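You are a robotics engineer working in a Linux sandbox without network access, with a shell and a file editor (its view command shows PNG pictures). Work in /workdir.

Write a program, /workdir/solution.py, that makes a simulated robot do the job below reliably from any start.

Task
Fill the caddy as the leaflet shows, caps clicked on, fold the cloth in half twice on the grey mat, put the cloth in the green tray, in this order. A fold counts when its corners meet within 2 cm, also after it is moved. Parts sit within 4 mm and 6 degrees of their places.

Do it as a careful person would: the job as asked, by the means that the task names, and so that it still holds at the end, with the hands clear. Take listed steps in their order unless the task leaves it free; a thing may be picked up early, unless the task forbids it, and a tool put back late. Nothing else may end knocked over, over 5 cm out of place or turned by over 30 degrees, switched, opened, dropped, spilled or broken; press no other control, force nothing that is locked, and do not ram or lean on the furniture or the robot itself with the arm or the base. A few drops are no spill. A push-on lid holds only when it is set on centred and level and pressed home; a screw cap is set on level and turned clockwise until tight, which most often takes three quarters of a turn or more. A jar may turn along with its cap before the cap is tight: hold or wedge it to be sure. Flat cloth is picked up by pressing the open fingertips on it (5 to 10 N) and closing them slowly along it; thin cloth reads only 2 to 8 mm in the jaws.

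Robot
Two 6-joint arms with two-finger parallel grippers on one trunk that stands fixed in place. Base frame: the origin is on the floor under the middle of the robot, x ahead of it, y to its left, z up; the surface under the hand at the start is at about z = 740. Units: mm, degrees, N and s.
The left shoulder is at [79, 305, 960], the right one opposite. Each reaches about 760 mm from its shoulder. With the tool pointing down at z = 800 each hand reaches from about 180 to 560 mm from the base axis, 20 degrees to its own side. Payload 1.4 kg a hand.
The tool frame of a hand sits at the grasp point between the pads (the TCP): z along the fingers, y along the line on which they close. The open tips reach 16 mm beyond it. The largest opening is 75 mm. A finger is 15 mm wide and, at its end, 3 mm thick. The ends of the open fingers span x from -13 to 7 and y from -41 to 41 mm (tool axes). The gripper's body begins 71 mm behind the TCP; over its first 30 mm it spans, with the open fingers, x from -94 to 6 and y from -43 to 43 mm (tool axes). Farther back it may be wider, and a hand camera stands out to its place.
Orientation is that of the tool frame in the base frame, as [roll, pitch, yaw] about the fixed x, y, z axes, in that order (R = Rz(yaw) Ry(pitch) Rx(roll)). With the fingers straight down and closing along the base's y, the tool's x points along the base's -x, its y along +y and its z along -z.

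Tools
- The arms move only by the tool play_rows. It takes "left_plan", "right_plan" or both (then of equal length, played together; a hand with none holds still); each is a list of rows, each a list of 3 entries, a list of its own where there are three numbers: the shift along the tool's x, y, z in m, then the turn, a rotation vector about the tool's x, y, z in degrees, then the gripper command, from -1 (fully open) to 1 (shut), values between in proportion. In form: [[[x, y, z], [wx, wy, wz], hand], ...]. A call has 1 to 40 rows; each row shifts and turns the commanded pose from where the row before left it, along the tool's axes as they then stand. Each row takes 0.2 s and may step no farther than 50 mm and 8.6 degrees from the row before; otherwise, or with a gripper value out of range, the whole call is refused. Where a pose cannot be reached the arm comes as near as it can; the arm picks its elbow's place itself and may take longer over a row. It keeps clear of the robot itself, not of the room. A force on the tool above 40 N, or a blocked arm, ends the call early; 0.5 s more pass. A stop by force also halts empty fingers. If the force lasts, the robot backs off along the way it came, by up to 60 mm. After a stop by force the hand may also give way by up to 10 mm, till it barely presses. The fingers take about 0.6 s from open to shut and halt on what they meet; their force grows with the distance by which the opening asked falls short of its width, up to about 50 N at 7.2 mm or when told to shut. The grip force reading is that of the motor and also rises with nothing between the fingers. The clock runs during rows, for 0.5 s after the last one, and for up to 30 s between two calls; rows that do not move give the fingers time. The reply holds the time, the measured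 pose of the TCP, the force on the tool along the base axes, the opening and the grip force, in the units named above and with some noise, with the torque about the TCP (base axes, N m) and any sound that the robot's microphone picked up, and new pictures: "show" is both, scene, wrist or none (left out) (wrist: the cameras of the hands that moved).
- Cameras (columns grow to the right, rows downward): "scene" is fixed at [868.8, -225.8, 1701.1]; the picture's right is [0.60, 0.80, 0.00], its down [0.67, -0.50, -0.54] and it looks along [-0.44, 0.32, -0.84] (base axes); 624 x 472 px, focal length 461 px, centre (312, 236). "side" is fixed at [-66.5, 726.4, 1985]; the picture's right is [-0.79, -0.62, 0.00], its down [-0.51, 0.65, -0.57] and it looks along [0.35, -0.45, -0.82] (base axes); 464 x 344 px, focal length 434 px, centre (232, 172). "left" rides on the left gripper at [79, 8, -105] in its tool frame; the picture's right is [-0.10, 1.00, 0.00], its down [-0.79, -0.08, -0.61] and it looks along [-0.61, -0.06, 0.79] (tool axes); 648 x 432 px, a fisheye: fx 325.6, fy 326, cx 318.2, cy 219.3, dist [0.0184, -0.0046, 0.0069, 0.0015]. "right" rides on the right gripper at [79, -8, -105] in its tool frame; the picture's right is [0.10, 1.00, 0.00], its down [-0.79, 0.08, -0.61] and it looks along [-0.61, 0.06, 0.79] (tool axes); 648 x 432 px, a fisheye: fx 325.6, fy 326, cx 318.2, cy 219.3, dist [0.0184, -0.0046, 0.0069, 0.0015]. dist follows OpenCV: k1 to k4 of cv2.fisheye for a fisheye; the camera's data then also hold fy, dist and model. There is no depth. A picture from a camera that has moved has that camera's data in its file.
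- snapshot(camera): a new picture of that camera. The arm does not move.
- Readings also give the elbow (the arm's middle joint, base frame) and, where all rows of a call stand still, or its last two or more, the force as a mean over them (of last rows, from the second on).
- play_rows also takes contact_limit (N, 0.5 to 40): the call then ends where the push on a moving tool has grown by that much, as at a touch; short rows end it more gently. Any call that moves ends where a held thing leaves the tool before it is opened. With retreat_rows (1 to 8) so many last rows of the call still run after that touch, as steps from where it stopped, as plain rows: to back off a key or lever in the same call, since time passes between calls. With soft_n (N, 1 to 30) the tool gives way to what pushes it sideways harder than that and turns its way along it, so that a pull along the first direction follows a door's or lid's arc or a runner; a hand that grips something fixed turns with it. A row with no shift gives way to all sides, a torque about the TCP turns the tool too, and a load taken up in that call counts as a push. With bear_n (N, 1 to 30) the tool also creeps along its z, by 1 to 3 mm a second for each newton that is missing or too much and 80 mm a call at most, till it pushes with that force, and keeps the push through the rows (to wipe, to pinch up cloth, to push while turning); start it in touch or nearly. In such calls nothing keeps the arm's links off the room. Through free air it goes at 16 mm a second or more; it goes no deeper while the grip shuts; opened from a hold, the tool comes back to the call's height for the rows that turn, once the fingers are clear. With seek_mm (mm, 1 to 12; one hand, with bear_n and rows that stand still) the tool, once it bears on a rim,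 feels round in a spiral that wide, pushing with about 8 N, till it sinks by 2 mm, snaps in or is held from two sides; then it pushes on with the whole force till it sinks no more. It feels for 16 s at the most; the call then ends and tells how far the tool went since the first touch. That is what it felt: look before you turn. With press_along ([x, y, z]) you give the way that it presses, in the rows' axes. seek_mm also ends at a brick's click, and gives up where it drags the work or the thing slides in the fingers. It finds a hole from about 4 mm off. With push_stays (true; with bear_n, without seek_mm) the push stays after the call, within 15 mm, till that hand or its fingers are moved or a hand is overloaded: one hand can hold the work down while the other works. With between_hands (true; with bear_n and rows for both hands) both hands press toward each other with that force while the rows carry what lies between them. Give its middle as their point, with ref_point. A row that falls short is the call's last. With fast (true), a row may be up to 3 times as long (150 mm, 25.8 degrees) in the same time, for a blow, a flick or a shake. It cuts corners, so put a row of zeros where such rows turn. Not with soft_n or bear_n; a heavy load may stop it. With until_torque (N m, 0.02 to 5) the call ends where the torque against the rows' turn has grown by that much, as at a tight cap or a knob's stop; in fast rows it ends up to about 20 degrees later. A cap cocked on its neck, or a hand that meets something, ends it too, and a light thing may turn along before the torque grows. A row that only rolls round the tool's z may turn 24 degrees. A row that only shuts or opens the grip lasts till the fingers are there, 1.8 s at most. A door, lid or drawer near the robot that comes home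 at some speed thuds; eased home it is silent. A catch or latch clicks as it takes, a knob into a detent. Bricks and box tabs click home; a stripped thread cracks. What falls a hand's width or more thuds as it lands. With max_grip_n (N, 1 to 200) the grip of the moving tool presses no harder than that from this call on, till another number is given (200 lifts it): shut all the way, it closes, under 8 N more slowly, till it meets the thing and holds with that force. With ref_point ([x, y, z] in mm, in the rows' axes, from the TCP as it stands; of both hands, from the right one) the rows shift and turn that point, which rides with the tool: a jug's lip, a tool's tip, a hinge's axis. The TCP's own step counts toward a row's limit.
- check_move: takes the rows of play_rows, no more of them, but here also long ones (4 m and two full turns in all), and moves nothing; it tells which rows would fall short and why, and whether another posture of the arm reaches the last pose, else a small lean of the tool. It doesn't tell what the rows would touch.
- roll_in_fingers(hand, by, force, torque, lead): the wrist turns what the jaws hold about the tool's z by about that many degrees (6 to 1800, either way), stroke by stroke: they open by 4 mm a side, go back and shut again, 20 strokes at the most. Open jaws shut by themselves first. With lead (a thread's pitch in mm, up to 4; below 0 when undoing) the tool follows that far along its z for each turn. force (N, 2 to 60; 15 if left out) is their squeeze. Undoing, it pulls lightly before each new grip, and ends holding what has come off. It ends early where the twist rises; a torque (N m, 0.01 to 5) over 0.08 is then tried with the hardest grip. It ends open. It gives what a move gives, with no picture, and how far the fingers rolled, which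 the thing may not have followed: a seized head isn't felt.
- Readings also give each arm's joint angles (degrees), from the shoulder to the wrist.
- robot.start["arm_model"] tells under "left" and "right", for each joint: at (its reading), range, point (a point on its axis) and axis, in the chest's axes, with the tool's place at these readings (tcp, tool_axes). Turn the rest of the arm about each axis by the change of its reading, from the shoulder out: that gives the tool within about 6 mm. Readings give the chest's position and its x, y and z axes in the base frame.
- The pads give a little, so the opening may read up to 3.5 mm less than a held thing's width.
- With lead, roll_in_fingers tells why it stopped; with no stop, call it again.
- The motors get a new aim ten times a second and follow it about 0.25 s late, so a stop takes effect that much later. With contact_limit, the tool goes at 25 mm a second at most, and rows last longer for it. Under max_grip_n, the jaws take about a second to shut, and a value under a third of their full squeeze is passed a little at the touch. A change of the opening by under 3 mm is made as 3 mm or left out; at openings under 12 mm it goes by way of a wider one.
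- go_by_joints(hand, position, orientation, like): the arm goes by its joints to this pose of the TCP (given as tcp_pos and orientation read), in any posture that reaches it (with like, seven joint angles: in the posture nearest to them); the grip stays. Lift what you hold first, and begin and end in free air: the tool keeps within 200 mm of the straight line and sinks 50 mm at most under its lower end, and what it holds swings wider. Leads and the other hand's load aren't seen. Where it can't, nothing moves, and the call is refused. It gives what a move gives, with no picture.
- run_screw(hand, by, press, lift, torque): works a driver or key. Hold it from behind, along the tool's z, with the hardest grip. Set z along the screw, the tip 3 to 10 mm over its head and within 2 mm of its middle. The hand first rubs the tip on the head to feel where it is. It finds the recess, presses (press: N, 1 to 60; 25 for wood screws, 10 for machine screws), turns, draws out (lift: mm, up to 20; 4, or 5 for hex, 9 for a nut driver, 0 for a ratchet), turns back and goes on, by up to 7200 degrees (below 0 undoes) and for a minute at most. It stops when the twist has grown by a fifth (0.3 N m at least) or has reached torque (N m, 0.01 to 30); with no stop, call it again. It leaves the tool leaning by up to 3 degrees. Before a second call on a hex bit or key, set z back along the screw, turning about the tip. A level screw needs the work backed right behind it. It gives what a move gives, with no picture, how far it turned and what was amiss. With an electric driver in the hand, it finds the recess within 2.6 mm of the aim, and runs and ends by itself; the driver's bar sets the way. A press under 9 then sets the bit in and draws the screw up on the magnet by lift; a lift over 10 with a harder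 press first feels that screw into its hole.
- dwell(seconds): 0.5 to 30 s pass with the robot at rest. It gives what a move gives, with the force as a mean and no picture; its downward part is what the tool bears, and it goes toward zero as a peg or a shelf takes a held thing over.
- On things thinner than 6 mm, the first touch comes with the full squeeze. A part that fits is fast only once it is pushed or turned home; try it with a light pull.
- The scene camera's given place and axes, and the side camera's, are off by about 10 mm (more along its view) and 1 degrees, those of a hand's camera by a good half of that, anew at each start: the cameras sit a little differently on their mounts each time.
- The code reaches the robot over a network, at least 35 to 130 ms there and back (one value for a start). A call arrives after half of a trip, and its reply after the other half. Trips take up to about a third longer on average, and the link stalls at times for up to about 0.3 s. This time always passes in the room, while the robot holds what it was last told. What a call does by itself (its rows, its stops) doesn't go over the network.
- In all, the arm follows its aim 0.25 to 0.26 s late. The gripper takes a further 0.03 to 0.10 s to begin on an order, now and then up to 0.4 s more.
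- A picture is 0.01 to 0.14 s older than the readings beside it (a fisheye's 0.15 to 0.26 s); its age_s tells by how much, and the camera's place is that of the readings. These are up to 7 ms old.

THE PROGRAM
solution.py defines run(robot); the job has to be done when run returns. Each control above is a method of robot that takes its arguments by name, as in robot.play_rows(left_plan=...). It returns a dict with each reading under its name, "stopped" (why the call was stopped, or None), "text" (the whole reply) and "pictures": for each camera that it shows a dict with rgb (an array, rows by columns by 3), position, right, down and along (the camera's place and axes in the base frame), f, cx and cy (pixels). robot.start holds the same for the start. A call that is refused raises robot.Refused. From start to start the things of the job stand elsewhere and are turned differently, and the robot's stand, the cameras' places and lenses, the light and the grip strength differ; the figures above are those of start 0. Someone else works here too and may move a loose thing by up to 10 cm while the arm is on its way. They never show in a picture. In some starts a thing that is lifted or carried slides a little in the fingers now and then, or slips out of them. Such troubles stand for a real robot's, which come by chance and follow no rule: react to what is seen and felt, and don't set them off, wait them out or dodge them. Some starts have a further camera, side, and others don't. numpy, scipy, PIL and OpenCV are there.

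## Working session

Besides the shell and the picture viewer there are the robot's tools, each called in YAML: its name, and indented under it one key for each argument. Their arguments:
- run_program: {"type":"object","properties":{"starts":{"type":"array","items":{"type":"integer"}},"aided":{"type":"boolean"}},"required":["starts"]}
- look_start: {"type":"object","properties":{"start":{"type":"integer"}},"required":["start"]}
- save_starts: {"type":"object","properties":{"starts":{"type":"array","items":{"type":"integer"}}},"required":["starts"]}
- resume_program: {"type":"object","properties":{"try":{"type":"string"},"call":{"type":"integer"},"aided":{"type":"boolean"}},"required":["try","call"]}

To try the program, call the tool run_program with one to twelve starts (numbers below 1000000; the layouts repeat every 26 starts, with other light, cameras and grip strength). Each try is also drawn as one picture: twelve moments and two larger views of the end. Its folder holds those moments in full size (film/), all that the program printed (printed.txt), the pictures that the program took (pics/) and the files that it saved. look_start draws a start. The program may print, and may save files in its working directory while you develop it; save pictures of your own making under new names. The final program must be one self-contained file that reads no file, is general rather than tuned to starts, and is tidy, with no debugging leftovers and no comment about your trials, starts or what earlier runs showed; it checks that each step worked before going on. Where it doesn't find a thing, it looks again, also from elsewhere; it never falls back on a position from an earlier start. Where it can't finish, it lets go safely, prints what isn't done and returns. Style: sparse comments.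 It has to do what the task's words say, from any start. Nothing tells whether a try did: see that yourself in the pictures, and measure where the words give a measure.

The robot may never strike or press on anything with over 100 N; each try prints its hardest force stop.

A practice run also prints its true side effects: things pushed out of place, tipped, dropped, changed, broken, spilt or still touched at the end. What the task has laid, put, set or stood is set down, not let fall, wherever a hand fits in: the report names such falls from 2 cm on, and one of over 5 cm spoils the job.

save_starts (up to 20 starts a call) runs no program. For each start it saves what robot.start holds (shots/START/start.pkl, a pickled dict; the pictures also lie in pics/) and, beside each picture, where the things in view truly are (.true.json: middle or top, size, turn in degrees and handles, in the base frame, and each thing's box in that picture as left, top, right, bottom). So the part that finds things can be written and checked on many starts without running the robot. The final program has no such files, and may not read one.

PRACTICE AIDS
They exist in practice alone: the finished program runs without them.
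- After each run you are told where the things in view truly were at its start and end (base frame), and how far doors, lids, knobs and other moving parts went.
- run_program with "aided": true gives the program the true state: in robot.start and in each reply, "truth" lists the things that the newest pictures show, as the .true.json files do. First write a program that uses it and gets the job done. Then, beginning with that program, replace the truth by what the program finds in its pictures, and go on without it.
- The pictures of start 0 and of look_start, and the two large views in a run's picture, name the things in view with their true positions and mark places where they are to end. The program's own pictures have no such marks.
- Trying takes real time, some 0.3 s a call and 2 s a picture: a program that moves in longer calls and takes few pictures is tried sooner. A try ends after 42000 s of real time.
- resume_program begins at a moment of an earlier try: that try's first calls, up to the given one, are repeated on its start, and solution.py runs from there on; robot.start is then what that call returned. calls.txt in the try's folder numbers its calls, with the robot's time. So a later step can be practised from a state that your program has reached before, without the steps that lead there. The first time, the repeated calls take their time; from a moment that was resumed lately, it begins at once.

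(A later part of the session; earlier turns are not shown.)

```bash
cd /workdir && PYTHONPATH=. python3 - <<'E'
from ed import *
sub('src/e_calib.py','np.r_[.01, [2.] * 5,','np.r_[.6, 1., 1., [3.] * 3,')
E
python3 build.py; cat > t117.py <<'E'
from t91 import *
for s in sys.argv[1:]:
    run=f'164_start{s}';m={t['name']:t for t in load(f'runs/{run}/log.pkl')[0][3]['truth']}['grey mat'];mat=flat(*m['top'],0)
    for side in ('right','left'):
        arm,V=tour_views(run,side);c=Calibration(arm,V[:18]);c.solve(mat)
        print(s,side,'cost %.0f'%np.sum((c.x[22:]/.05)**2),c.x[:6].round(1),((arm.base*Pose(SHOULDER[side])).p-SHOULDER[side]).round(1),turn_of(arm.base.R).round(1),'sd0 %.2f'%np.sqrt(np.linalg.inv(c.H)[0,0]),'q3min %.0f'%c.angles[:,2].min(),end=' ')
        q=np.random.default_rng(0).uniform([-40,-20,22,-40,-60,-100],[40,80,130,85,60,100],(20000,6));q=q[arm.slack(q)>0];T=arm.tool(q);t=time.time();e=arm.tool(arm.joints(T));t=time.time()-t
        ok=T.p[:,0]>300;print('ik',np.nanpercentile(norm(e.p-T.p)[ok],[50,99,100]),np.isnan(e.p[ok,0]).mean().round(3),'%.2fs'%t)
E
python3 t117.py 1025 73 68 49 76 66 48
```

```text
1025 right cost 117 [-1.6  0.9 -0.3  6.7  1.5  2.2] [ 0.5 -1.1 -0.3] [ 0.5  0.  -0. ] sd0 0.08 q3min 39 ik [0.04 0.19 0.59] 0.0 0.11s
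1025 left cost 81 [-0.   0.2 -0.3 -1.4 -0.5  1.8] [-0.3 -0.6 -0.5] [-0.  -0.1  0.1] sd0 0.60 q3min 57 ik [0.02 0.74 2.18] 0.0 0.11s
73 right cost 73 [ 0.5  0.4  0.1  3.4 -2.8  1.2] [-0.2 -0.7 -0.5] [-0.  -0.2  0.1] sd0 0.08 q3min 33 ik [0.02 0.06 0.23] 0.0 0.11s
73 left cost 86 [ 0.   0.5 -0.1  2.4  1.4 -0.4] [-0.2  1.6  0.9] [-0.3  0.1 -0. ] sd0 0.60 q3min 41 ik [0.01 0.04 0.15] 0.0 0.11s
68 right cost 111 [-0.   0.2 -0.6  3.  -3.9 -0.5] [ 0.3 -1.2 -0. ] [-0.   0.2  0.1] sd0 0.60 q3min 54 ik [0.02 0.1  0.34] 0.0 0.09s
68 left cost 74 [ 0.   0.5  0.3 -1.1 -0.5 -3.7] [-0.8  1.1 -0.1] [-0.  -0.2 -0. ] sd0 0.60 q3min 45 ik [0.01 0.13 1.55] 0.0 0.09s
49 right cost 85 [ 0.5 -0.2 -0.5 -2.6 -0.1 -0.5] [0.1 0.3 0.5] [-0.1  0.  -0. ] sd0 0.51 q3min 43 ik [0.04 0.51 1.94] 0.0 0.09s
49 left cost 87 [ 0.  -0.3  0.  -1.2 -0.1  1.4] [-0.6  0.3 -0.7] [-0.  -0.1  0. ] sd0 0.60 q3min 43 ik [0.01 0.41 1.16] 0.0 0.11s
76 right cost 86 [-0.   0.5 -0.4 -0.9  2.5 -1.4] [ 0.  -0.5 -1. ] [ 0.  -0.2 -0. ] sd0 0.60 q3min 56 ik [0.01 0.49 2.45] 0.0 0.09s
76 left cost 102 [ 0.  -0.  -0.1 -1.1  0.7  0.5] [ 0.1 -0.   0.6] [-0.1  0.1  0.1] sd0 0.60 q3min 32 ik [0.01 0.4  1.65] 0.0 0.09s
66 right cost 86 [ 0.   0.3  0.2 -0.6 -0.4 -4.2] [ 0.3 -1.4 -0.7] [ 0.  -0.1  0.1] sd0 0.60 q3min 33 ik [0.01 0.03 0.38] 0.0 0.10s
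66 left cost 109 [ 0.   0.2 -0.  -3.2  2.8  1.5] [-0.2 -0.4 -0.9] [-0.4 -0.2  0.1] sd0 0.60 q3min 41 ik [0.04 0.68 3.65] 0.0 0.10s
48 right cost 78 [-0.   0.2 -0.3  0.9 -0.  -2. ] [-0.3 -1.3  1. ] [0.1 0.1 0.1] sd0 0.60 q3min 37 ik [0.01 0.03 0.31] 0.0 0.11s
48 left cost 81 [ 0.2 -0.2  0.3 -2.7  1.2 -0.3] [ 0.1 -0.1 -0.2] [-0.  -0.1  0. ] sd0 0.59 q3min 33 ik [0.02 0.61 2.39] 0.0 0.10s
```

```bash
cd /workdir && cat >> off.py <<'E'
def modern(b):
    """turns a bench calibrated with the old rigid model into the new one"""
    for a in b.arms:
        s,w=drift(a.offsets);f=SHOULDER[a.side];a.base=a.base*(Pose(f+s,turn(np.degrees(w)))*Pose(-f)).inv()
    return b
E
cat > t118.py <<'E'
from t91 import *
run='164_start73';b=modern(bench(run,'survey'));S=load(f'runs/{run}/states.pkl');n=S[-1][0];print(n)
v=replay(run,b,n);arm=b.left;t=arm.held;print(t.name,arm.hold.p,turn_of(arm.hold.R),arm.hold.R[:,2],b.caddy.pose.p,bearing(b.caddy.pose.R[:,0]))
H=Holds(stack([arm.hold]),[20],[0])
for k in range(3):
    c=b.clearings(t,b.seat(t));print(c.costs.round());print(b.leaves(arm,t,Seat(None,list(c.poses()),0),H).cost.round())
E
python3 t118.py; python3 - <<'E'
import glob,re,numpy as np
A=[]
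for f in glob.glob('/workdir/runs/1[2-6][0-9]_*/out.txt'):
    on=False
    for l in open(f,errors='ignore'):
        if re.match(r'\w+ cap \d',l): on=True
        m=re.search(r'refit (\w+) marker ([\d.]+) moved \[(.*?)\] err \[(.*?)\]',l)
        if m and on and float(m[2])>.35: A.append((np.linalg.norm(np.array(m[3].split(),float)[:2]),np.linalg.norm(np.array(m[4].split(),float)[:2]),float(m[2]),m[1],f[14:-8]))
print(len(A),np.percentile([a[0] for a in A],[50,90,97,99]),np.percentile([a[1] for a in A],[50,90,97,99]));print([(round(a[0],1),round(a[1],1))+a[2:] for a in A if a[0]>3.8 or a[1]>4.5])
E
```

```text
226
black cap [-20.8   0.   29.4] [  0. 132.   0.] [ 0.74  0.   -0.67] [606.93 247.01 740.91] -140.5895404572836
[12. inf 12. inf 18. 12. 23. 12. 19. 12. 12. 12. 12. 12. inf 12. inf 13. 12. inf 12. 13. 15. inf  9.  9.  9.  9.  9.  9.  9.  9.  9.  9.  9.  9.]
[[21.  7.  8. inf  7. inf inf inf  7. inf inf inf inf inf  7. inf  7. inf inf  7. inf inf inf  7.  6.  6.  6.  6.  6.  6.  6.  6.  6.  6.  6.  6.]]
[14. inf 12. 20. 13. 12. 13. 12. inf inf 14. 12. 12. inf 17. 12. 12. 12. 12. 12. 12. 16. inf 12.  9.  9.  9.  9.  9.  9.  9.  9.  9.  9.  9.  9.]
[[ 7.  7.  8.  7. inf inf  7.  8.  7.  7. inf 10. inf  7.  7.  7. inf inf inf  7. inf 12.  7.  7.  6.  6.  6.  6.  6.  6.  6.  6.  6.  6.  6.  6.]]
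[19. 12. 12. 12. 12. 15. 12. inf 12. inf 12. 12. 12. 12. 12. 13. 12. 12. 14. inf inf 12. inf 12.  9.  9.  9.  9.  9.  9.  9.  9.  9.  9.  9.  9.]
[[ 7. inf inf inf inf  7. inf  7.  7.  7. inf 11. inf inf inf  7. inf inf  7. inf  7. inf  7. inf  6.  6.  6.  6.  6.  6.  6.  6.  6.  6.  6.  6.]]
391 [0.82462113 1.61554944 2.35826973 6.44668777] [ 1.3         2.88617394  4.51636098 86.32176482]
[(np.float64(1.1), np.float64(4.9), 0.97, 'red', '154_start45'), (np.float64(0.8), np.float64(5.5), 0.9, 'red', '154_start45'), (np.float64(4.0), np.float64(2.1), 0.92, 'red', '154_start45'), (np.float64(0.4), np.float64(4.7), 0.95, 'black', '154_start45'), (np.float64(7.7), np.float64(85.7), 0.55, 'green', '147_start9'), (np.float64(6.4), np.float64(96.1), 0.4, 'green', '147_start9'), (np.float64(6.6), np.float64(91.5), 0.38, 'green', '147_start9'), (np.float64(7.1), np.float64(95.6), 0.4, 'green', '147_start9'), (np.float64(4.5), np.float64(92.3), 0.48, 'green', '147_start9'), (np.float64(1.5), np.float64(4.6), 0.47, 'blue', '147_start1'), (np.float64(1.3), np.float64(4.8), 0.9, 'blue', '147_start1'), (np.float64(0.9), np.float64(5.2), 0.92, 'blue', '147_start1'), (np.float64(6.6), np.float64(5.8), 0.71, 'black', '164_start73')]
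```

```bash
cd /workdir && sed -n 104,146p src/g_motion.py; cat >> t118.py <<'E'
print(arm.q,arm.tool().p,arm.slack(arm.line(arm.tool().shifted(40*UP),10)))
E
python3 t118.py | tail -1; grep -n "^def fit" -A48 src/d_view.py | cut -d- -f2- | cut -c1-190
```

```text
    def route(self, arm, goal, margin=25.):
        """Joint angles to pass on a free way to the goal."""
        solids, load = self.obstacles(arm) + self.other(arm).solids(), arm.load()
        ends = np.array([arm.q, goal])
        tools = arm.tool(ends)
        near = gap(solids, arm.balls(ends, arm.opening, load), margin)
        if near[1] < -8:
            raise Stuck('something is in the way of the arm')

        def clear(q):
            way = norm(arm.tool(q).p[:, None] - tools.p)
            need = np.minimum((near + .2 * way).min(1), margin) - 2
            return (gap(solids, arm.balls(q, arm.opening, load), margin) >= need) & (arm.slack(q) >= min(0, arm.slack(ends).min()))

        nodes = [ends - [0, lift, 0, 0, 0, 0] for lift in (5, 10, 17, 25, 35)]
        nodes += [arm.joints(tools.shifted(way * d)) for d in (30, 70, 130) for way in (UP, -tools.R[..., 2], UP - tools.R[..., 2])]
        nodes += [np.c_[ends[:, 0], [PARK[arm.side][1:]] * 2]]
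        nodes += [ends - [0, 12, 0, 0, 0, 0] + self.chance.normal(0, 12, (2, 6)) / EFFORT for _ in range(20)]
        nodes = np.concatenate(nodes)
        nodes = nodes[arm.slack(nodes) > 0]
        nodes = np.r_[ends, nodes[clear(nodes)]]
        cost, passed = norm((nodes[:, None] - nodes) * EFFORT) + 4, set()
        while True:
            length, before = sparse.csgraph.dijkstra(cost, False, 1, True)
            if np.isinf(length[0]):
                raise Stuck('there is no free way for the arm')
            way = [0]
            while way[-1] != 1:
                way.append(before[way[-1]])
            for a, b in zip(way, way[1:]):
                if (a, b) not in passed and not clear(np.linspace(nodes[a], nodes[b], int(cost[a, b] / 1.5) + 2)).all():
                    cost[a, b] = cost[b, a] = 0
                    break
                passed.add((a, b))
            else:
                return nodes[way[1:]]

    def travel(self, arm, goal):
        if np.abs(goal - arm.q).max() > 1:
            self.follow({arm: arm.sweep(self.route(arm, goal))})

    def park(self, arm):
        self.travel(arm, PARK[arm.side])
[ 14.48  68.81  29.75  60.95 -31.57 -95.64] [659.32 312.21 885.93] [-99. -99. -99. -99. -99.]
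```

```bash
cd /workdir && grep -n "^def fit" src/*.py; sed -n "$(grep -n '^def fit' src/f_things.py | cut -d: -f1),+42p" src/f_things.py | cut -c1-200; grep -n "def refit\|def note\|def find\b" -A6 dev/dbg.py | head -30
```

```text
src/f_things.py:101:def fit(shape, pose, views, spread, reaches=(8, 4, 2), others=(), frame=Pose(), about=None, alike=()):
def fit(shape, pose, views, spread, reaches=(8, 4, 2), others=(), frame=Pose(), about=None, alike=()):
    """Moves a shape onto its edges in the views; returns its pose and the share of its outline that was found, -1 if none is in sight.

    Edges are left out where other solids hide them, or where solids of a like colour stand behind them."""
    x, spread, about = np.zeros(7), np.r_[spread, BLOOM], pose.p if about is None else about
    moved = lambda x: Pose(about + x[:3], turn(x[3:6])) * pose.shifted(-about)
    reaches, spare = list(reaches), 3
    while reaches:
        reach, terms, expected = reaches[0], [], 0
        for view in views:
            where = frame * moved(x)
            eye = where.inv().carry(view.pose.p[None])[0]
            outline = shape.outline(eye)
            outline = outline[view.sees(where.carry(outline[:, 0])) & ~hidden(outline[:, 0], eye, shape.solids, -.7)]
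            points = where.carry(outline[:, 0])
            outline = outline[~hidden(points, view.pose.p, others, 2) & ~hidden(points, 2 * points - view.pose.p, alike, 2)]
            if len(outline):
                uv, normal, strength = view.edges(placed(outline, where), reach)
                good = strength > .025
                terms.append((view, outline[good, 0], uv[good], normal[good], np.minimum(strength[good] / .12, 1)))
                expected += len(outline)
        if expected < 12:
            return pose, -1.
        misses = lambda x: np.concatenate([np.sum((view.pixels((frame * moved(x)).carry(points)) - uv) * normal, 1) + x[6]
                                           for view, points, uv, normal, _ in terms])
        trust, before = np.concatenate([term[-1] for term in terms]), misses(x)
        for leeway in (.6 * reach, .4 * reach, .3 * reach):
            miss = misses(x)
            weight = trust / (1 + (miss / leeway) ** 2) / .7
            J = np.stack([misses(x + 1e-3 * e) - miss for e in np.eye(7)], 1) * weight[:, None] / 1e-3
            x -= np.linalg.solve(J.T @ J + np.diag(spread ** -2), J.T @ (weight * miss) + x / spread ** 2)
        if spare and np.sum(np.abs(misses(x) - before) > .5 * reach) > .2 * expected:
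            spare -= 1
        else:
            reaches.pop(0)
    return moved(x), float(np.sum(np.abs(misses(x)) < 1.2) / expected)


def tint(colour, name):
    """How surely pixels have that colour, from 0 to 1; NaN stays."""
    if name == 'black':
        return np.clip((.48 - colour.max(-1)) * 7, 0, 1) * np.clip((.16 - np.ptp(colour, axis=-1)) * 15, 0, 1)
    if name == 'white':
```

```bash
cd /workdir && PYTHONPATH=. python3 - <<'E'
from ed import *
f='src/j_hands.py'
sub(f,"cost[good] += 4 * (gap(self.scenery(skip), np.dstack([sights, np.zeros(sights.shape[:2])])) < 15)","cost[good] += np.interp(gap(self.scenery(skip), np.dstack([sights, np.zeros(sights.shape[:2])])), [2, 8, 14, 16], [16, 4, 4, 0])")
sub(f,"""        self.note('refit', thing, pose, score)  # dev
""","""        self.note('refit', thing, pose, score)  # dev
        if thing.base and thing.shape is MARKER and norm((pose * Pose(MARKER.middle)).p[:2] - thing.middle()[:2]) > 4.3:
            return False
""")
sub(f,"if not self.refit(thing, view) or norm((thing.pose * planned","if not self.refit(thing, view, hidden_counts=True) or norm((thing.pose * planned")
sub(f,"if not -5 < arm.opening - stance.width < 5:","if not -5 < arm.opening - stance.width < .4 * (stance.opening - stance.width):")
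sub(f,"""        if side.any():
            self.lower(arm, goal, max(""","""        if arm.held.shape is ERASER and k >= len(shifts):
            self.lower(arm, goal, now.p[2] + 1 - goal.p[2], leeway, 6 * side)
        if side.any():
            self.lower(arm, goal, max(""")
f='src/i_plan.py'
sub(f,"self.arm, self.holds, self.spare = arm, holds, spare + .5 * np.hypot(*skew)","self.arm, self.holds, self.skew = arm, holds, np.hypot(*skew)\n        self.spare = spare + self.skew / 2")
sub(f,"cost.min(2) + .5 * np.hypot(*skew),","cost.min(2) + self.skew / 2,")
sub(f,"if any(skew):","if self.skew:")
sub(f,"""        best, holds = (np.inf, None), HOLDS[thing.shape]
""","""        best, holds = (np.inf, None), HOLDS[thing.shape]
        jams = thing.shape is ERASER and seat.base is not None
""")
sub(f,"np.array([options.cost[:, 0] for options in mine])","np.array([options.cost[:, 0] + 2 * jams * options.skew for options in mine])")
f='src/k_caddy.py'
sub(f,"""                        self.glide(arm, arm.tool().shifted(40 * UP), 10)
""","""                        with suppress(Stuck):
                            self.glide(arm, arm.tool().shifted(40 * UP), 10)
""")
sub(f,'''"""Tells whether a picture shows a thing in its seat; notes its pose if it has stuck at a slant."""''','''"""How surely a picture shows a thing in its seat; notes its pose if it has stuck at a slant."""''')
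sub(f,"return score > .45 and tilt < 4.5 and near","return (score - .3) * (score > .45 and tilt < 4.5 and near)")
sub(f,"""        views = []
        for _ in range(3):
            views.append(self.gaze(thing.middle(), 190.""","""        views, doubt = [], .42 * (thing.shape is ERASER)
        for _ in range(3):
            views.append(self.gaze(thing.middle(), 190.""")
sub(f,"elif self.sits(thing, views[-1]):","elif (doubt := doubt - self.sits(thing, views[-1])) < 0:")
E
cat src/l_pinch.py
```

```text
TIP = np.array([.75, 0, 16])
LEANS = range(-30, 61, 3)
HELD = 1.1
THICK = {1: 1.5, 2: 2.6, 4: 3.3}
PRESS = {1: (2, 8), 2: (1.5, 3.5), 4: (3.5, 10)}


def fingertip(R):
    """The lowest point of the shut fingers, in the tool's axes."""
    return TIP + np.multiply.outer(np.clip(R[..., 2, 0] / .1, -1, 1), [-6.25, 0, 0])


def slant(tool):
    return float(np.degrees(np.arccos(-tool.R[2, 2])))


def within_reach(arm, tool):
    """The pose, tilted about the fingertips if the arm does not reach it otherwise."""
    tip = tool * Pose(TIP)
    tilts = np.outer(sorted(range(-20, 31, 2), key=abs), unit(np.cross(tip.p - SHOULDER[arm.side], UP)))
    tools = Pose(tip.p, turn(tilts) @ tip.R) * Pose(-TIP)
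    return tools[int(np.argmax(arm.slack(arm.joints(tools)) > -3))]


def persist(move, *args, **options):
    """Goes on with a move during which the cloth may leave the fingers."""
    for _ in range(3):
        with suppress(Slipped):
            return move(*args, **options)


def level(spot, z=MAT):
    return np.r_[spot[:2], z]


def cloth_corner(views, rough, one, other, z, radius=40.):
    """Where the cloth's edges that face the two directions meet near a spot; None if that is out of sight."""
    grid = Map(rough[0] - 2 * radius, rough[0] + 2 * radius, rough[1] - 2 * radius, rough[1] + 2 * radius, 1.)
    layers = tint(grid.layers(views, z), 'cloth')
    blue = cv2.morphologyEx(np.uint8(cv2.GaussianBlur(np.float32(consensus(layers)), (0, 0), .8) > .5), cv2.MORPH_OPEN, np.ones((3, 3), np.uint8))
    _, labels, stats, _ = cv2.connectedComponentsWithStats(blue)
    if stats[1:, 4].max(initial=0) < 500:
        return None
    points = grid.spots(z)[labels == 1 + stats[1:, 4].argmax()]
    tip = points[(points @ (one + other)).argmax()]
    near = points[norm(points - tip) < 20] - tip
    corner = tip + one * np.percentile(near @ one, 99.5) + other * np.percentile(near @ other, 99.5)
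    unseen = np.isnan(layers).all(0)[norm(grid.xy - corner[:2]) < 5]
    return None if unseen.any() or norm((corner - rough)[:2]) > radius else level(corner)


def top_corner(view, rough, out, radius):
    """The tip of the pack's top layer near a corner that points a way, by the shade along its edges; None if it is not seen."""
    grid = Map(-80, 25, -80, 25, .5)
    spots = rough + grid.spots(8) @ rot(2, 45 - bearing(out))
    colour, seen = sample(view.colour, view.pixels(spots)), view.sees(spots)
    shade, blue = np.log(colour.sum(-1) + .05), cv2.GaussianBlur(np.float32(tint(colour, 'cloth')), (0, 0), 1.5)
    offsets = Map(-36, 36.1, -36, 36.1, .5).xy
    smear = lambda image, weight: cv2.filter2D(np.float32(image), -1, np.float32(share(weight)))

    def edge(across, along):
        band = lambda image, at: smear(image, np.exp(-((across - at) / .8) ** 2 - (along / 4) ** 2))
        step = band(shade, -1.2) - band(shade, 1.2) - .3 * (band(shade, -4) - band(shade, 4))
        on_cloth = band(blue, 2.5) ** 2
        sure = (np.clip((step - .012) / .04, 0, 1) * on_cloth + .45 * (1 - on_cloth)) * band(blue, -2) ** 2 * (band(seen, 0) > .99)
        return smear(sure, np.exp(-(across / .6) ** 2 + along / 25) * (along < 0))

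    one, other = (np.max([edge(*np.moveaxis(axes @ rot(2, angle)[:2, :2], -1, 0)) for angle in range(-21, 22, 3)], 0) for axes in (offsets, offsets[..., ::-1]))
    score = (2 * np.sqrt(np.abs(one * other)) - .001 * grid.xy.sum(-1)) * (norm(grid.xy + radius / 4) < radius)
    return level(spots.reshape(-1, 3)[score.argmax()], rough[2]) if score.max() > .6 else None


def blueness(view, spots):
    """The share of the spots in sight that have the cloth's colour."""
    seen = view.sees(spots)
    return float(np.sum(tint(sample(view.colour, view.pixels(spots)), 'cloth') * seen) / max(seen.sum(), 1))


class Pincher(Filler):
    """Picks up, carries and smooths cloth."""

    def tip(self, arm):
        return (arm.tool() * Pose(TIP)).p

    def off_mat(self, spot):
        return np.abs(self.mat.inv().carry(spot[None])[0, :2]).max() - MAT_HALF

    def ground(self, spot):
        return MAT if self.off_mat(spot) < 4 else TABLE

    def posture(self, arm, spot, way, facing, leans=LEANS, pitch=0., width=40., also=(), twists=(0,), apart=True, skip=(), lean=0.):
        """A pose that brings the fingertips to a spot, closing along the way, tilted and twisted as little as reach and room allow.

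        The same axes must also serve at the given shifts from the spot."""
        leaned, pitched, twisted = np.array(list(product(leans, range(-39, 64, 3), twists)), float).T
        R = turn(np.outer(twisted, UP)) @ turn(np.outer(-leaned, np.cross(UP, way))) @ aim(bearing(way) + 90 * facing, pitched)
        tools = Pose(spot - R @ TIP + 6.25 * np.abs(R[:, 2, :1]) * UP, R)
        cost = (leaned - lean) ** 2 + .4 * (pitched - pitch) ** 2 + .5 * twisted ** 2 + (twisted / 6.5) ** 4
        joints = [arm.joints(tools.shifted(shift)) for shift in [0 * UP, *also]]
        good = np.nonzero(np.all([arm.slack(q) >= 4 for q in joints], 0))[0]
        good = good[np.argsort(cost[good])][:800]
        for q in joints * bool(len(good)):
            balls = arm.balls(q[good], width)
            height = np.where(balls[..., 3] > 0, balls[..., 2] - balls[..., 3] - MAT - 15, np.inf).min(-1)
            room = np.minimum(gap(self.obstacles(arm, skip)[1:], balls, 15), height + 5)
            if apart:
                room = np.minimum(room, gap(self.other(arm).solids(), balls, 55) - 40)
            cost[good] += np.where(room > 4, 3 * (15 - room) ** 2, np.inf)
        if np.isinf(cost[good].min(initial=np.inf)):
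            raise Stuck('the cloth is out of reach')
        return tools[good[cost[good].argmin()]]

    def carry(self, vias, step=15., width=None, free=True):
        """Takes each arm straight from pose to pose, all in step, while the fingers may open to a width."""
        paths, last = {arm: [] for arm in vias}, {arm: arm.tool() for arm in vias}
        for goals in zip(*([within_reach(arm, tool) for tool in tools] for arm, tools in vias.items())):
            n = int(max(max(norm(goal.p - last[arm].p) / step, norm(turn_of(last[arm].R.T @ goal.R)) / 5) for arm, goal in zip(vias, goals))) + 1
            for arm, goal in zip(vias, goals):
                path = arm.joints(last[arm].toward(goal, np.arange(n + 1) / n))
                good = np.nonzero(arm.slack(path) > -3)[0]
                if not len(good):
                    raise Stuck('the cloth is out of reach')
                paths[arm] += list(resample(path[good], np.interp(np.arange(1, n + 1), good, np.arange(len(good)))))
                last[arm] = goal
        if width is None:
            self.follow({arm: np.array(path) for arm, path in paths.items()}, free)
        else:
            self.play({arm: arm.orders(path) for arm, path in paths.items()}, [arm.grip] + [jaw(opening) for opening in np.linspace(max(arm.opening, 13), width, len(paths[arm]) - 1)])

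    def touch(self, arm, tool, force, point=None):
        """Lowers the fingertips to a pose and presses with them."""
        point = fingertip(tool.R) if point is None else point
        self.carry({arm: [tool.shifted(12 * UP)]}, 20)
        self.settle(arm, tool.p + tool.R @ point + 10 * UP, point, 1.2)
        self.nudge(arm, -11 * UP, point, free=False)
        self.play({arm: np.linspace(arm.order, self.bearing_on(arm, force, point), 4)[1:]})

    def sideways(self, arm, shift):
        """The change of the motor orders that shifts the fingertips a little."""
        return np.r_[np.linalg.solve(arm.levers(fingertip(arm.tool().R))[:, :3], shift), 0, 0, 0]

    def astride(self, arm, edge, way, facing, depth, layers):
        """The pose and opening with one fingertip outside an edge, clear of the mat's rim, and the other so deep on the cloth."""
        out = min(range(6, 23, 4), key=lambda out: -4 < self.off_mat(edge - out * way) < 10)
        outer, inner, width = self.ground(edge - out * way), self.ground(edge + depth * way) + THICK[layers], depth + out
        spot = level(edge + way * (depth - out) / 2, (outer + inner) / 2)
        tool = self.posture(arm, spot, way, facing, [np.degrees((inner - outer) / width)], width=width, also=[40 * UP, way * width / 2])
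        return tool.shifted(level(tool.R[:, 0], 0) * np.clip(25 * tool.R[2, 0], K('side', -9), 4.5)), width

    def rise(self, arm, height=35.):
        goal = self.tip(arm) + height * UP
        for _ in range(3):
            with suppress(Halted):
                return self.nudge(arm, goal - self.tip(arm), TIP, 3)

    def hover(self, arm, tool, width):
        self.grip(arm, width, max_grip_n=200)
        self.travel(arm, arm.joints(tool.shifted(40 * UP)))

    def watch(self, arm, spot, offset=200 * UP):
        """A picture of a spot from about so far off, past the open fingers."""
        draw = lambda low, high: self.chance.uniform(low, high, 4000)
        R = turn(np.degrees(np.arccos(unit(offset)[2])) * unit(np.cross(UP, offset))) @ aim(draw(-180, 180), draw(-40, 5), draw(-22, 22))
        offsets = -norm(offset) * R @ SIGHT
        q = arm.joints(Pose(spot + offsets - R @ arm.mount.p, R))
        cost, good = norm((q - arm.q) * EFFORT) / 6 + norm(offsets - offset), np.nonzero(arm.slack(q) > 5)[0]
        good = good[np.argsort(cost[good])][:300]
        if len(good):
            balls = arm.balls(q[good], OPEN)
            good = good[(gap(self.obstacles(arm), balls) > 12) & (gap(self.other(arm).solids(), balls, 50) > 40)]
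        if not len(good):
            raise Stuck('no camera can be brought over the cloth')
        self.travel(arm, q[good[0]])
        self.grip(arm, OPEN)
        return self.look(arm)

    def drag(self, arm, goal):
        """Slides fingertips that bear on the cloth."""
        for _ in range(3):
            miss = level(goal - self.tip(arm), 0)
            if norm(miss) > 2.5:
                self.play({arm: arm.order + np.outer([.33, .67, 1], self.sideways(arm, miss))})

    def pat(self, arm, spot, out, force=3.5, shift=0 * UP):
        """Presses the shut fingers on the cloth, and slides its top layer along."""
        tool = self.posture(arm, spot, np.cross(UP, out), -1, [0], 8, 0, [40 * UP, shift], (0, -8, 8, -16, 16))
        self.hover(arm, tool, 0)
        self.touch(arm, tool, -force * UP)
        for goal in np.linspace(self.tip(arm), self.tip(arm) + shift, int(norm(shift) / 20) + 2)[1:]:
            self.drag(arm, goal)
        self.relax(arm)
        self.rise(arm)

    def scoop(self, arm, tool, way, layers):
        """The inner finger holds the cloth down while the outer one sweeps the edge up against it; tells whether that caught it.

        The hand's lean keeps the outer finger on the ground, also up the mat's edge."""
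        self.touch(arm, tool, PRESS[layers] @ np.array([way, -UP]))
        self.fingers(arm, way)  # dev
        widths, tool = np.r_[np.linspace(arm.opening, 13, int(arm.opening / 5)), 0, 0, 0], arm.tool()
        pin = self.tip(arm) + way * arm.opening / 2
        drops = [self.ground(pin) + THICK[layers] - self.ground(pin - (width - 6 * (width < widths[0])) * way) for width in widths]
        leans = np.degrees(drops / np.maximum(widths, 16) - drops[0] / widths[0]).clip(max=90 * (layers > 1 or drops[0] > THICK[1] + 1))
        tools = Pose(pin - np.outer(widths / 2, way), turn(np.outer(leans, np.cross(way, UP))) @ tool.R) * Pose(-TIP)
        changes = arm.joints(tools) - arm.joints(tool)
        if not np.isfinite(changes).all():
            changes = np.outer((widths[0] - widths) / 2, self.sideways(arm, way))
        with suppress(Slipped):
            self.play({arm: arm.order + changes[1:]}, [arm.grip] + [jaw(width) for width in widths[1:-1]])
        self.fingers(arm, way)  # dev
        return self.clinch(arm)

    def straddle(self, arm, tool, force):
        """Both fingers slide over the ground and gather what lies between them; tells whether they hold it."""
        self.touch(arm, tool, -7 * UP)
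        self.play({arm: np.linspace(arm.order, self.bearing_on(arm, -force * UP, fingertip(tool.R)), 3)[1:]})
        self.fingers(arm, tool.R[:, 1])  # dev
        widths = np.r_[np.linspace(arm.opening, 13, int(arm.opening / 6))[1:], 0, 0]
        with suppress(Slipped):
            self.play({arm: [arm.order] * len(widths)}, [jaw(width) for width in widths])
        self.fingers(arm, tool.R[:, 1])  # dev
        return self.clinch(arm)

    def clinch(self, arm):
        """Sees that the fingers are shut, and stops pressing down; tells whether they hold cloth."""
        if arm.opening > 5:
            self.grip(arm, 0)
        arm.grasp = self.tip(arm)
        with suppress(Slipped):
            self.relax(arm)
        return HELD < arm.opening < 9
```

```bash
cd /workdir && PYTHONPATH=. python3 - <<'E'
from ed import *
f='src/m_cloth.py'
sub(f,"""        return {arm: ((edge * Pose([-back - self.insets[arm][0], HAND[arm.side] * self.span / 2 - K('bias', 3), up])).p,""","""        middle = sum(self.insets.values())[1] / 2 - K('bias', 4)
        return {arm: ((edge * Pose([-back - self.insets[arm][0], middle + HAND[arm.side] * self.span / 2, up])).p,""")
sub(f,"K('h', 31) - hand + more","K('h', 30.5) - 1.5 * hand + more")
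E
cat t96.py t100.py | cut -c1-220; cat dev/cgo.py dev/full.py | cut -c1-200; ls tmp/cal | wc -l
```

```text
from off import *
import re,os
Lens.level=170.
D=[]
for d in sorted(glob.glob('runs/15[2-9]_start*')+glob.glob('runs/1[6-9]?_start*')):
    run=d.split('/')[1]
    if not os.path.exists(d+'/out.txt') or not glob.glob(d+'/ck_*'): continue
    txt=open(d+'/out.txt',errors='ignore').read()
    M=re.findall(r'above +(\d+) .*\n    c(\d)(\d) \[ *(-?\d+)\. +(-?\d+)\.\]',txt)
    if not M: continue
    b=bench(run,'*');m=re.search(r'freed\s+(\d+)',txt);fr=int(m[1]) if m else 1e9;LOG=load(d+'/log.pkl');yaw=0
    for n,lo,hi,u,v in [map(int,x) for x in M]:
        try: V=replay(run,b,n)
        except Exception as e: print(run,n,'fail',e); continue
        tr={t['name']:t for k,name,kw,r in LOG if k<=n and r.get('truth') for t in r['truth']}
        mm=tr['grey mat']['top'];C=(b.mat*flat(mm[0],mm[1],MAT).inv()).carry(np.array(tr['cloth']['own_corners'],float));C=np.roll(C,-b.c0,0)
        if (lo,hi)!=(2,3): yaw=bearing(C[3]-C[2])-90
        out=b.turned@heading(-45) if n>fr else heading(yaw+(45 if lo==3 else -45));F=np.array([out,np.cross(UP,out),UP])
        rough=level(C[lo]+u*F[0]+v*F[1],TABLE+4 if n>fr else MAT)
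        grid=Map(-80,25,-80,25,.5);spots=rough+grid.spots(8)@rot(2,45-bearing(out))
        app=V.ground(V.pixels(C),rough[2]+8)
        D.append(dict(run=run,n=n,kind='T' if n>fr else '%d%d'%(lo,hi),hi=hi,colour=sample(V.colour,V.pixels(spots)).astype(np.float16),seen=V.sees(spots),C=(app-rough)@rot(2,45-bearing(out)).T,z=C[:,2]-rough[2]))
pickle.dump(D,open('tmp/tops.pkl','wb'));print(len(D))
from t98 import *
for bias in (.003,0,-.003):
  for k in ('30','23','T'):
    R=[(det(d,bias=bias),d['C'][d['hi'],:2]) for d in D if d['kind']==k];c=np.array([-7,-7]) if k=='30' else 0
    print(bias,k,'false far',sorted(round(s+bias*p.sum(),2) for (p,s),t in R if norm(p-c)>14 and norm(p-t)>13),'true far',np.percentile([s+bias*p.sum() for (p,s),t in R if norm(p-c)>14 and norm(p-t)<=13] or [0],[0,10,50]
def run(robot):
    robot = Rec(robot); t0 = time.time(); S = os.getcwd().split('start')[-1].split('_')[0]; f = '/workdir/tmp/cal/%s.pkl' % S
    try:
        pick_variant(); THICK.update(K('thick', {})); PRESS.update(K('press', {}))
        if robot.start['clock'] > 1: b = restore(Folder, robot); b.__dict__.setdefault('snaps', 0)
        elif os.path.exists(f):
            b = Folder.__new__(Folder); b.__dict__.update(undump(f, robot)); b.__dict__.setdefault('snaps', 0)
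            for a in b.arms: a.lead[:] = 0; a.grip = -1.; a.read(robot.start); a.order = a.q.copy()
            b.park(b.right); b.park(b.left)
        else: b = Folder(robot); b.calibrate(); dump(b.__dict__, f)
        if not b.things:
            b.furnish()
            if b.bottle.pose.p[1] < b.mat.p[1] + 275 or S == "5": b.find(b.caddy); b.place(b.bottle); b.park(b.left); b.park(b.right); log('CLEARED')
        b.fixtures[0] = box(-2000, 2000, -2000, 2000, 0, TABLE + 22); stage = getattr(b, 'stage', 0)
        for k, name in enumerate(K('steps', ['fold_once', 'fold_again', 'stow'])):
            if k < stage: continue
            getattr(b, name)(); b.park(b.left); b.park(b.right); b.shot(name); b.tell(name.upper()); b.stage = k + 1; checkpoint(b, name.replace('_', '-'))
    except Stuck as e: log('STUCK', e, *[f.name for f in traceback.extract_tb(e.__traceback__)][2:])
    except Exception: print(traceback.format_exc()[-300:]); log(traceback.format_exc())
    print('calls', robot.n, 'real %.0f' % (time.time() - t0))
def run(robot):
    robot = Rec(robot); t0 = time.time()
    try:
        pick_variant()
        b = restore(Job, robot) if robot.start['clock'] > 1 else Job(robot); stage = getattr(b, 'step', 0)
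        for k, name in enumerate(K('steps', ['survey', 'fill', 'fold_once', 'fold_again', 'stow'])):
            if k < stage: continue
            getattr(b, name)(); b.clear_off(); b.shot(name); b.step = k + 1
            if k > 1: b.tell(name.upper())
            checkpoint(b, name.replace('_', '-'))
    except Stuck as e: log('STUCK', e, *[f.name for f in traceback.extract_tb(e.__traceback__)][1:]); print('STUCK', e); b.give_up()
    except Exception: print(traceback.format_exc()[-300:]); log(traceback.format_exc())
    print('calls', robot.n, 'real %.0f' % (time.time() - t0))
40
```

```bash
cd /workdir && cat t97.py t98.py | cut -c1-240; mv tmp/cal tmp/cal_old; mkdir tmp/cal; python3 build.py; python3 - <<'E'
s=open('/workdir/off.py').read()
s=s.replace("b.__dict__.update(undump(f));return b","b.__dict__.update(undump(f));return modern(b) if int(run[:3])<165 else b")
open('/workdir/off.py','w').write(s)
E
time python3 t96.py
```

```text
from off import *
D=pickle.load(open('tmp/tops.pkl','rb'))
grid = Map(-80, 25, -80, 25, .5);offsets = Map(-36, 36.1, -36, 36.1, .5).xy
smear = lambda image, weight: cv2.filter2D(np.float32(image), -1, np.float32(share(weight)))
def maps(d):
    colour,seen=d['colour'].astype(np.float32),d['seen']
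    shade, blue = np.log(colour.sum(-1) + .05), cv2.GaussianBlur(np.float32(tint(colour, 'cloth')), (0, 0), 1.5)
    def edge(across, along):
        band = lambda image, at: smear(image, np.exp(-((across - at) / .8) ** 2 - (along / 4) ** 2))
        step = band(shade, -1.2) - band(shade, 1.2) - .3 * (band(shade, -4) - band(shade, 4))
        on_cloth = band(blue, 2.5) ** 2
        sure = (np.clip((step - .012) / .04, 0, 1) * on_cloth + .45 * (1 - on_cloth)) * band(blue, -2) ** 2 * (band(seen, 0) > .99)
        return smear(sure, np.exp(-(across / .6) ** 2 + along / 25) * (along < 0))
    return [np.max([edge(*np.moveaxis(axes @ rot(2, angle)[:2, :2], -1, 0)) for angle in range(-21, 22, 3)], 0).astype(np.float16) for axes in (offsets, offsets[..., ::-1])]
for d in D: d['maps']=maps(d)
pickle.dump(D,open('tmp/tops.pkl','wb'))
from off import *
D=[d for d in pickle.load(open('tmp/tops.pkl','rb')) if norm(d['C'][d['hi'],:2])<45]
grid = Map(-80, 25, -80, 25, .5)
def det(d,bias=.003,r2=32,r1=20,mix=0):
    one,other=[m.astype(float) for m in d['maps']];radius=r1 if d['kind'] in('30','21') else r2
    score=((1-mix)*2*np.sqrt(np.abs(one*other))+mix*(one+other)-bias*grid.xy.sum(-1))*(norm(grid.xy+radius/4)<radius)
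    return grid.xy.reshape(-1,2)[score.argmax()],score.max()
if __name__=='__main__':
  for kw in [{},dict(bias=0),dict(bias=.006),dict(bias=.01),dict(mix=1),dict(mix=1,bias=.006),dict(mix=.5,bias=.005),dict(r2=40)]:
    print(kw,*['%s %d/%d'%(k,sum(norm(det(d,**kw)[0]-d['C'][d['hi'],:2])>7 for d in D if d['kind']==k),sum(d['kind']==k for d in D)) for k in ('30','21','23','T')])
  ims=[]
  for d in D:
    p,s=det(d);t=d['C'][d['hi'],:2]
    if norm(p-t)>9:
        c=d['colour'].astype(np.float32);g=c.sum(-1);m=np.median(g[tint(c,'cloth')>.5]);im=np.uint8(np.clip((g/m-1)*400+128,0,255));im=cv2.cvtColor(im,cv2.COLOR_GRAY2BGR)
        f=lambda p:(int((p[1]+80)*2),int((p[0]+80)*2))
        cv2.circle(im,f(t),4,(0,255,0),1);cv2.circle(im,f(p),4,(0,0,255),1);cv2.putText(im,d['run'].replace('_start','.')+' %s %.2f z%d'%(d['kind'],s,d['z'][d['hi']]),(2,12),0,.4,(0,255,255));ims.append(im)
  while len(ims)%6: ims.append(0*ims[0])
  cv2.imwrite('tmp/a.png',np.vstack([np.hstack(ims[k:k+6]) for k in range(0,len(ims),6)]))
402
real	0m34.505s
user	0m26.561s
sys	0m1.968s
```

```bash
cd /workdir && cat > t119.py <<'E'
from off import *
import collections
D=[d for d in pickle.load(open('tmp/tops.pkl','rb')) if norm(d['C'][d['hi'],:2])<45]
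grid = Map(-80, 25, -80, 25, .5);offsets = Map(-36, 36.1, -36, 36.1, .5).xy
smear = lambda image, weight: cv2.filter2D(np.float32(image), -1, np.float32(share(weight)))
def grain(d):
    colour=d['colour'].astype(np.float32);shade=np.log(colour.sum(-1)+.05)
    return np.median(np.abs(cv2.GaussianBlur(shade,(0,0),2)-cv2.GaussianBlur(shade,(0,0),4))[(tint(colour,'cloth')>.9)&d['seen']])
def det(d,k):
    colour,seen=d['colour'].astype(np.float32),d['seen']
    shade, blue = np.log(colour.sum(-1) + .05)/k, cv2.GaussianBlur(np.float32(tint(colour, 'cloth')), (0, 0), 1.5)
    def edge(across, along):
        band = lambda image, at: smear(image, np.exp(-((across - at) / .8) ** 2 - (along / 4) ** 2)[50:-50,50:-50])
        step = band(shade, -1.2) - band(shade, 1.2) - .3 * (band(shade, -4) - band(shade, 4))
        on_cloth = band(blue, 2.5) ** 2
        sure = (np.clip((step - .012) / .04, 0, 1) * on_cloth + .45 * (1 - on_cloth)) * band(blue, -2) ** 2 * (band(seen, 0) > .99)
        return smear(sure, np.exp(-(across / .6) ** 2 + along / 25) * (along < 0))
    one,other=[np.max([edge(*np.moveaxis(axes @ rot(2, angle)[:2, :2], -1, 0)) for angle in range(-21, 22, 3)], 0) for axes in (offsets, offsets[..., ::-1])]
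    radius=20 if d['kind'] in('30','21') else 32
    score=(2*np.sqrt(np.abs(one*other))-.001*grid.xy.sum(-1))*(norm(grid.xy+radius/4)<radius)
    return round(norm(grid.xy.reshape(-1,2)[score.argmax()]-d['C'][d['hi'],:2])),round(float(score.max()),2)
G=collections.defaultdict(list)
for d in D: d['g']=grain(d)*1000;G[d['run'].split('start')[1]+d['kind'][0]].append(d['g'])
print(np.percentile([d['g'] for d in D],[5,25,50,75,90,97,100]),{k:round(float(np.median(v)),1) for k,v in G.items() if np.median(v)>np.percentile([d['g'] for d in D],88)})
for d in sorted(D,key=lambda d:-d['g'])[:24]: print(d['run'],d['kind'],'%.1f'%d['g'],[det(d,k) for k in (1,1.5,2.2)])
E
time python3 t119.py
```

```text
[ 5.23  5.64  6.18  6.72  7.33  8.17 13.92] {'383': 9.1, '03': 7.7, '43': 7.4, '452': 7.5, '473': 9.4, '513': 7.8, '543': 7.3, '583': 8.5, '613': 7.3, '61T': 8.0, '533': 7.9, '553': 8.0, '593': 13.4}
164_start59 30 13.9 [(19, 1.32), (3, 0.96), (6, 0.87)]
164_start59 30 13.8 [(18, 1.44), (2, 1.19), (2, 1.17)]
164_start59 30 12.9 [(18, 1.5), (3, 1.32), (3, 1.03)]
152_start13 30 10.6 [(7, 0.54), (7, 0.54), (7, 0.53)]
154_start47 30 9.4 [(2, 1.78), (2, 1.72), (2, 1.61)]
163_start58 30 9.2 [(1, 1.93), (1, 1.88), (1, 1.8)]
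152_start38 30 9.1 [(12, 1.13), (12, 0.87), (24, 0.83)]
163_start75 23 8.5 [(2, 1.96), (2, 1.81), (2, 1.45)]
158_start58 30 8.5 [(28, 1.15), (2, 1.09), (2, 1.02)]
163_start61 T 8.4 [(23, 1.3), (2, 1.12), (2, 1.01)]
163_start54 30 8.3 [(12, 1.57), (9, 1.52), (9, 1.45)]
163_start61 23 8.3 [(1, 1.68), (22, 1.37), (23, 1.15)]
158_start57 30 8.2 [(14, 1.69), (14, 1.55), (14, 1.21)]
163_start55 30 8.0 [(2, 1.92), (2, 1.85), (2, 1.67)]
154_start51 30 7.9 [(1, 1.52), (1, 1.02), (9, 0.84)]
156_start0 30 7.9 [(1, 0.94), (1, 0.93), (1, 0.92)]
158_start61 23 7.9 [(1, 1.79), (1, 1.4), (3, 1.03)]
155_start4 30 7.9 [(3, 1.78), (3, 1.59), (3, 1.16)]
163_start53 30 7.9 [(1, 1.3), (1, 1.22), (1, 1.11)]
154_start45 23 7.8 [(2, 1.8), (2, 1.5), (2, 0.99)]
152_start22 21 7.8 [(28, 0.94), (24, 0.85), (24, 0.85)]
164_start49 23 7.8 [(2, 1.89), (2, 1.79), (2, 1.52)]
163_start61 23 7.8 [(1, 1.48), (1, 1.14), (15, 0.84)]
164_start71 23 7.7 [(1, 1.93), (1, 1.58), (1, 1.0)]
real	0m30.522s
user	0m30.421s
sys	0m0.296s
```

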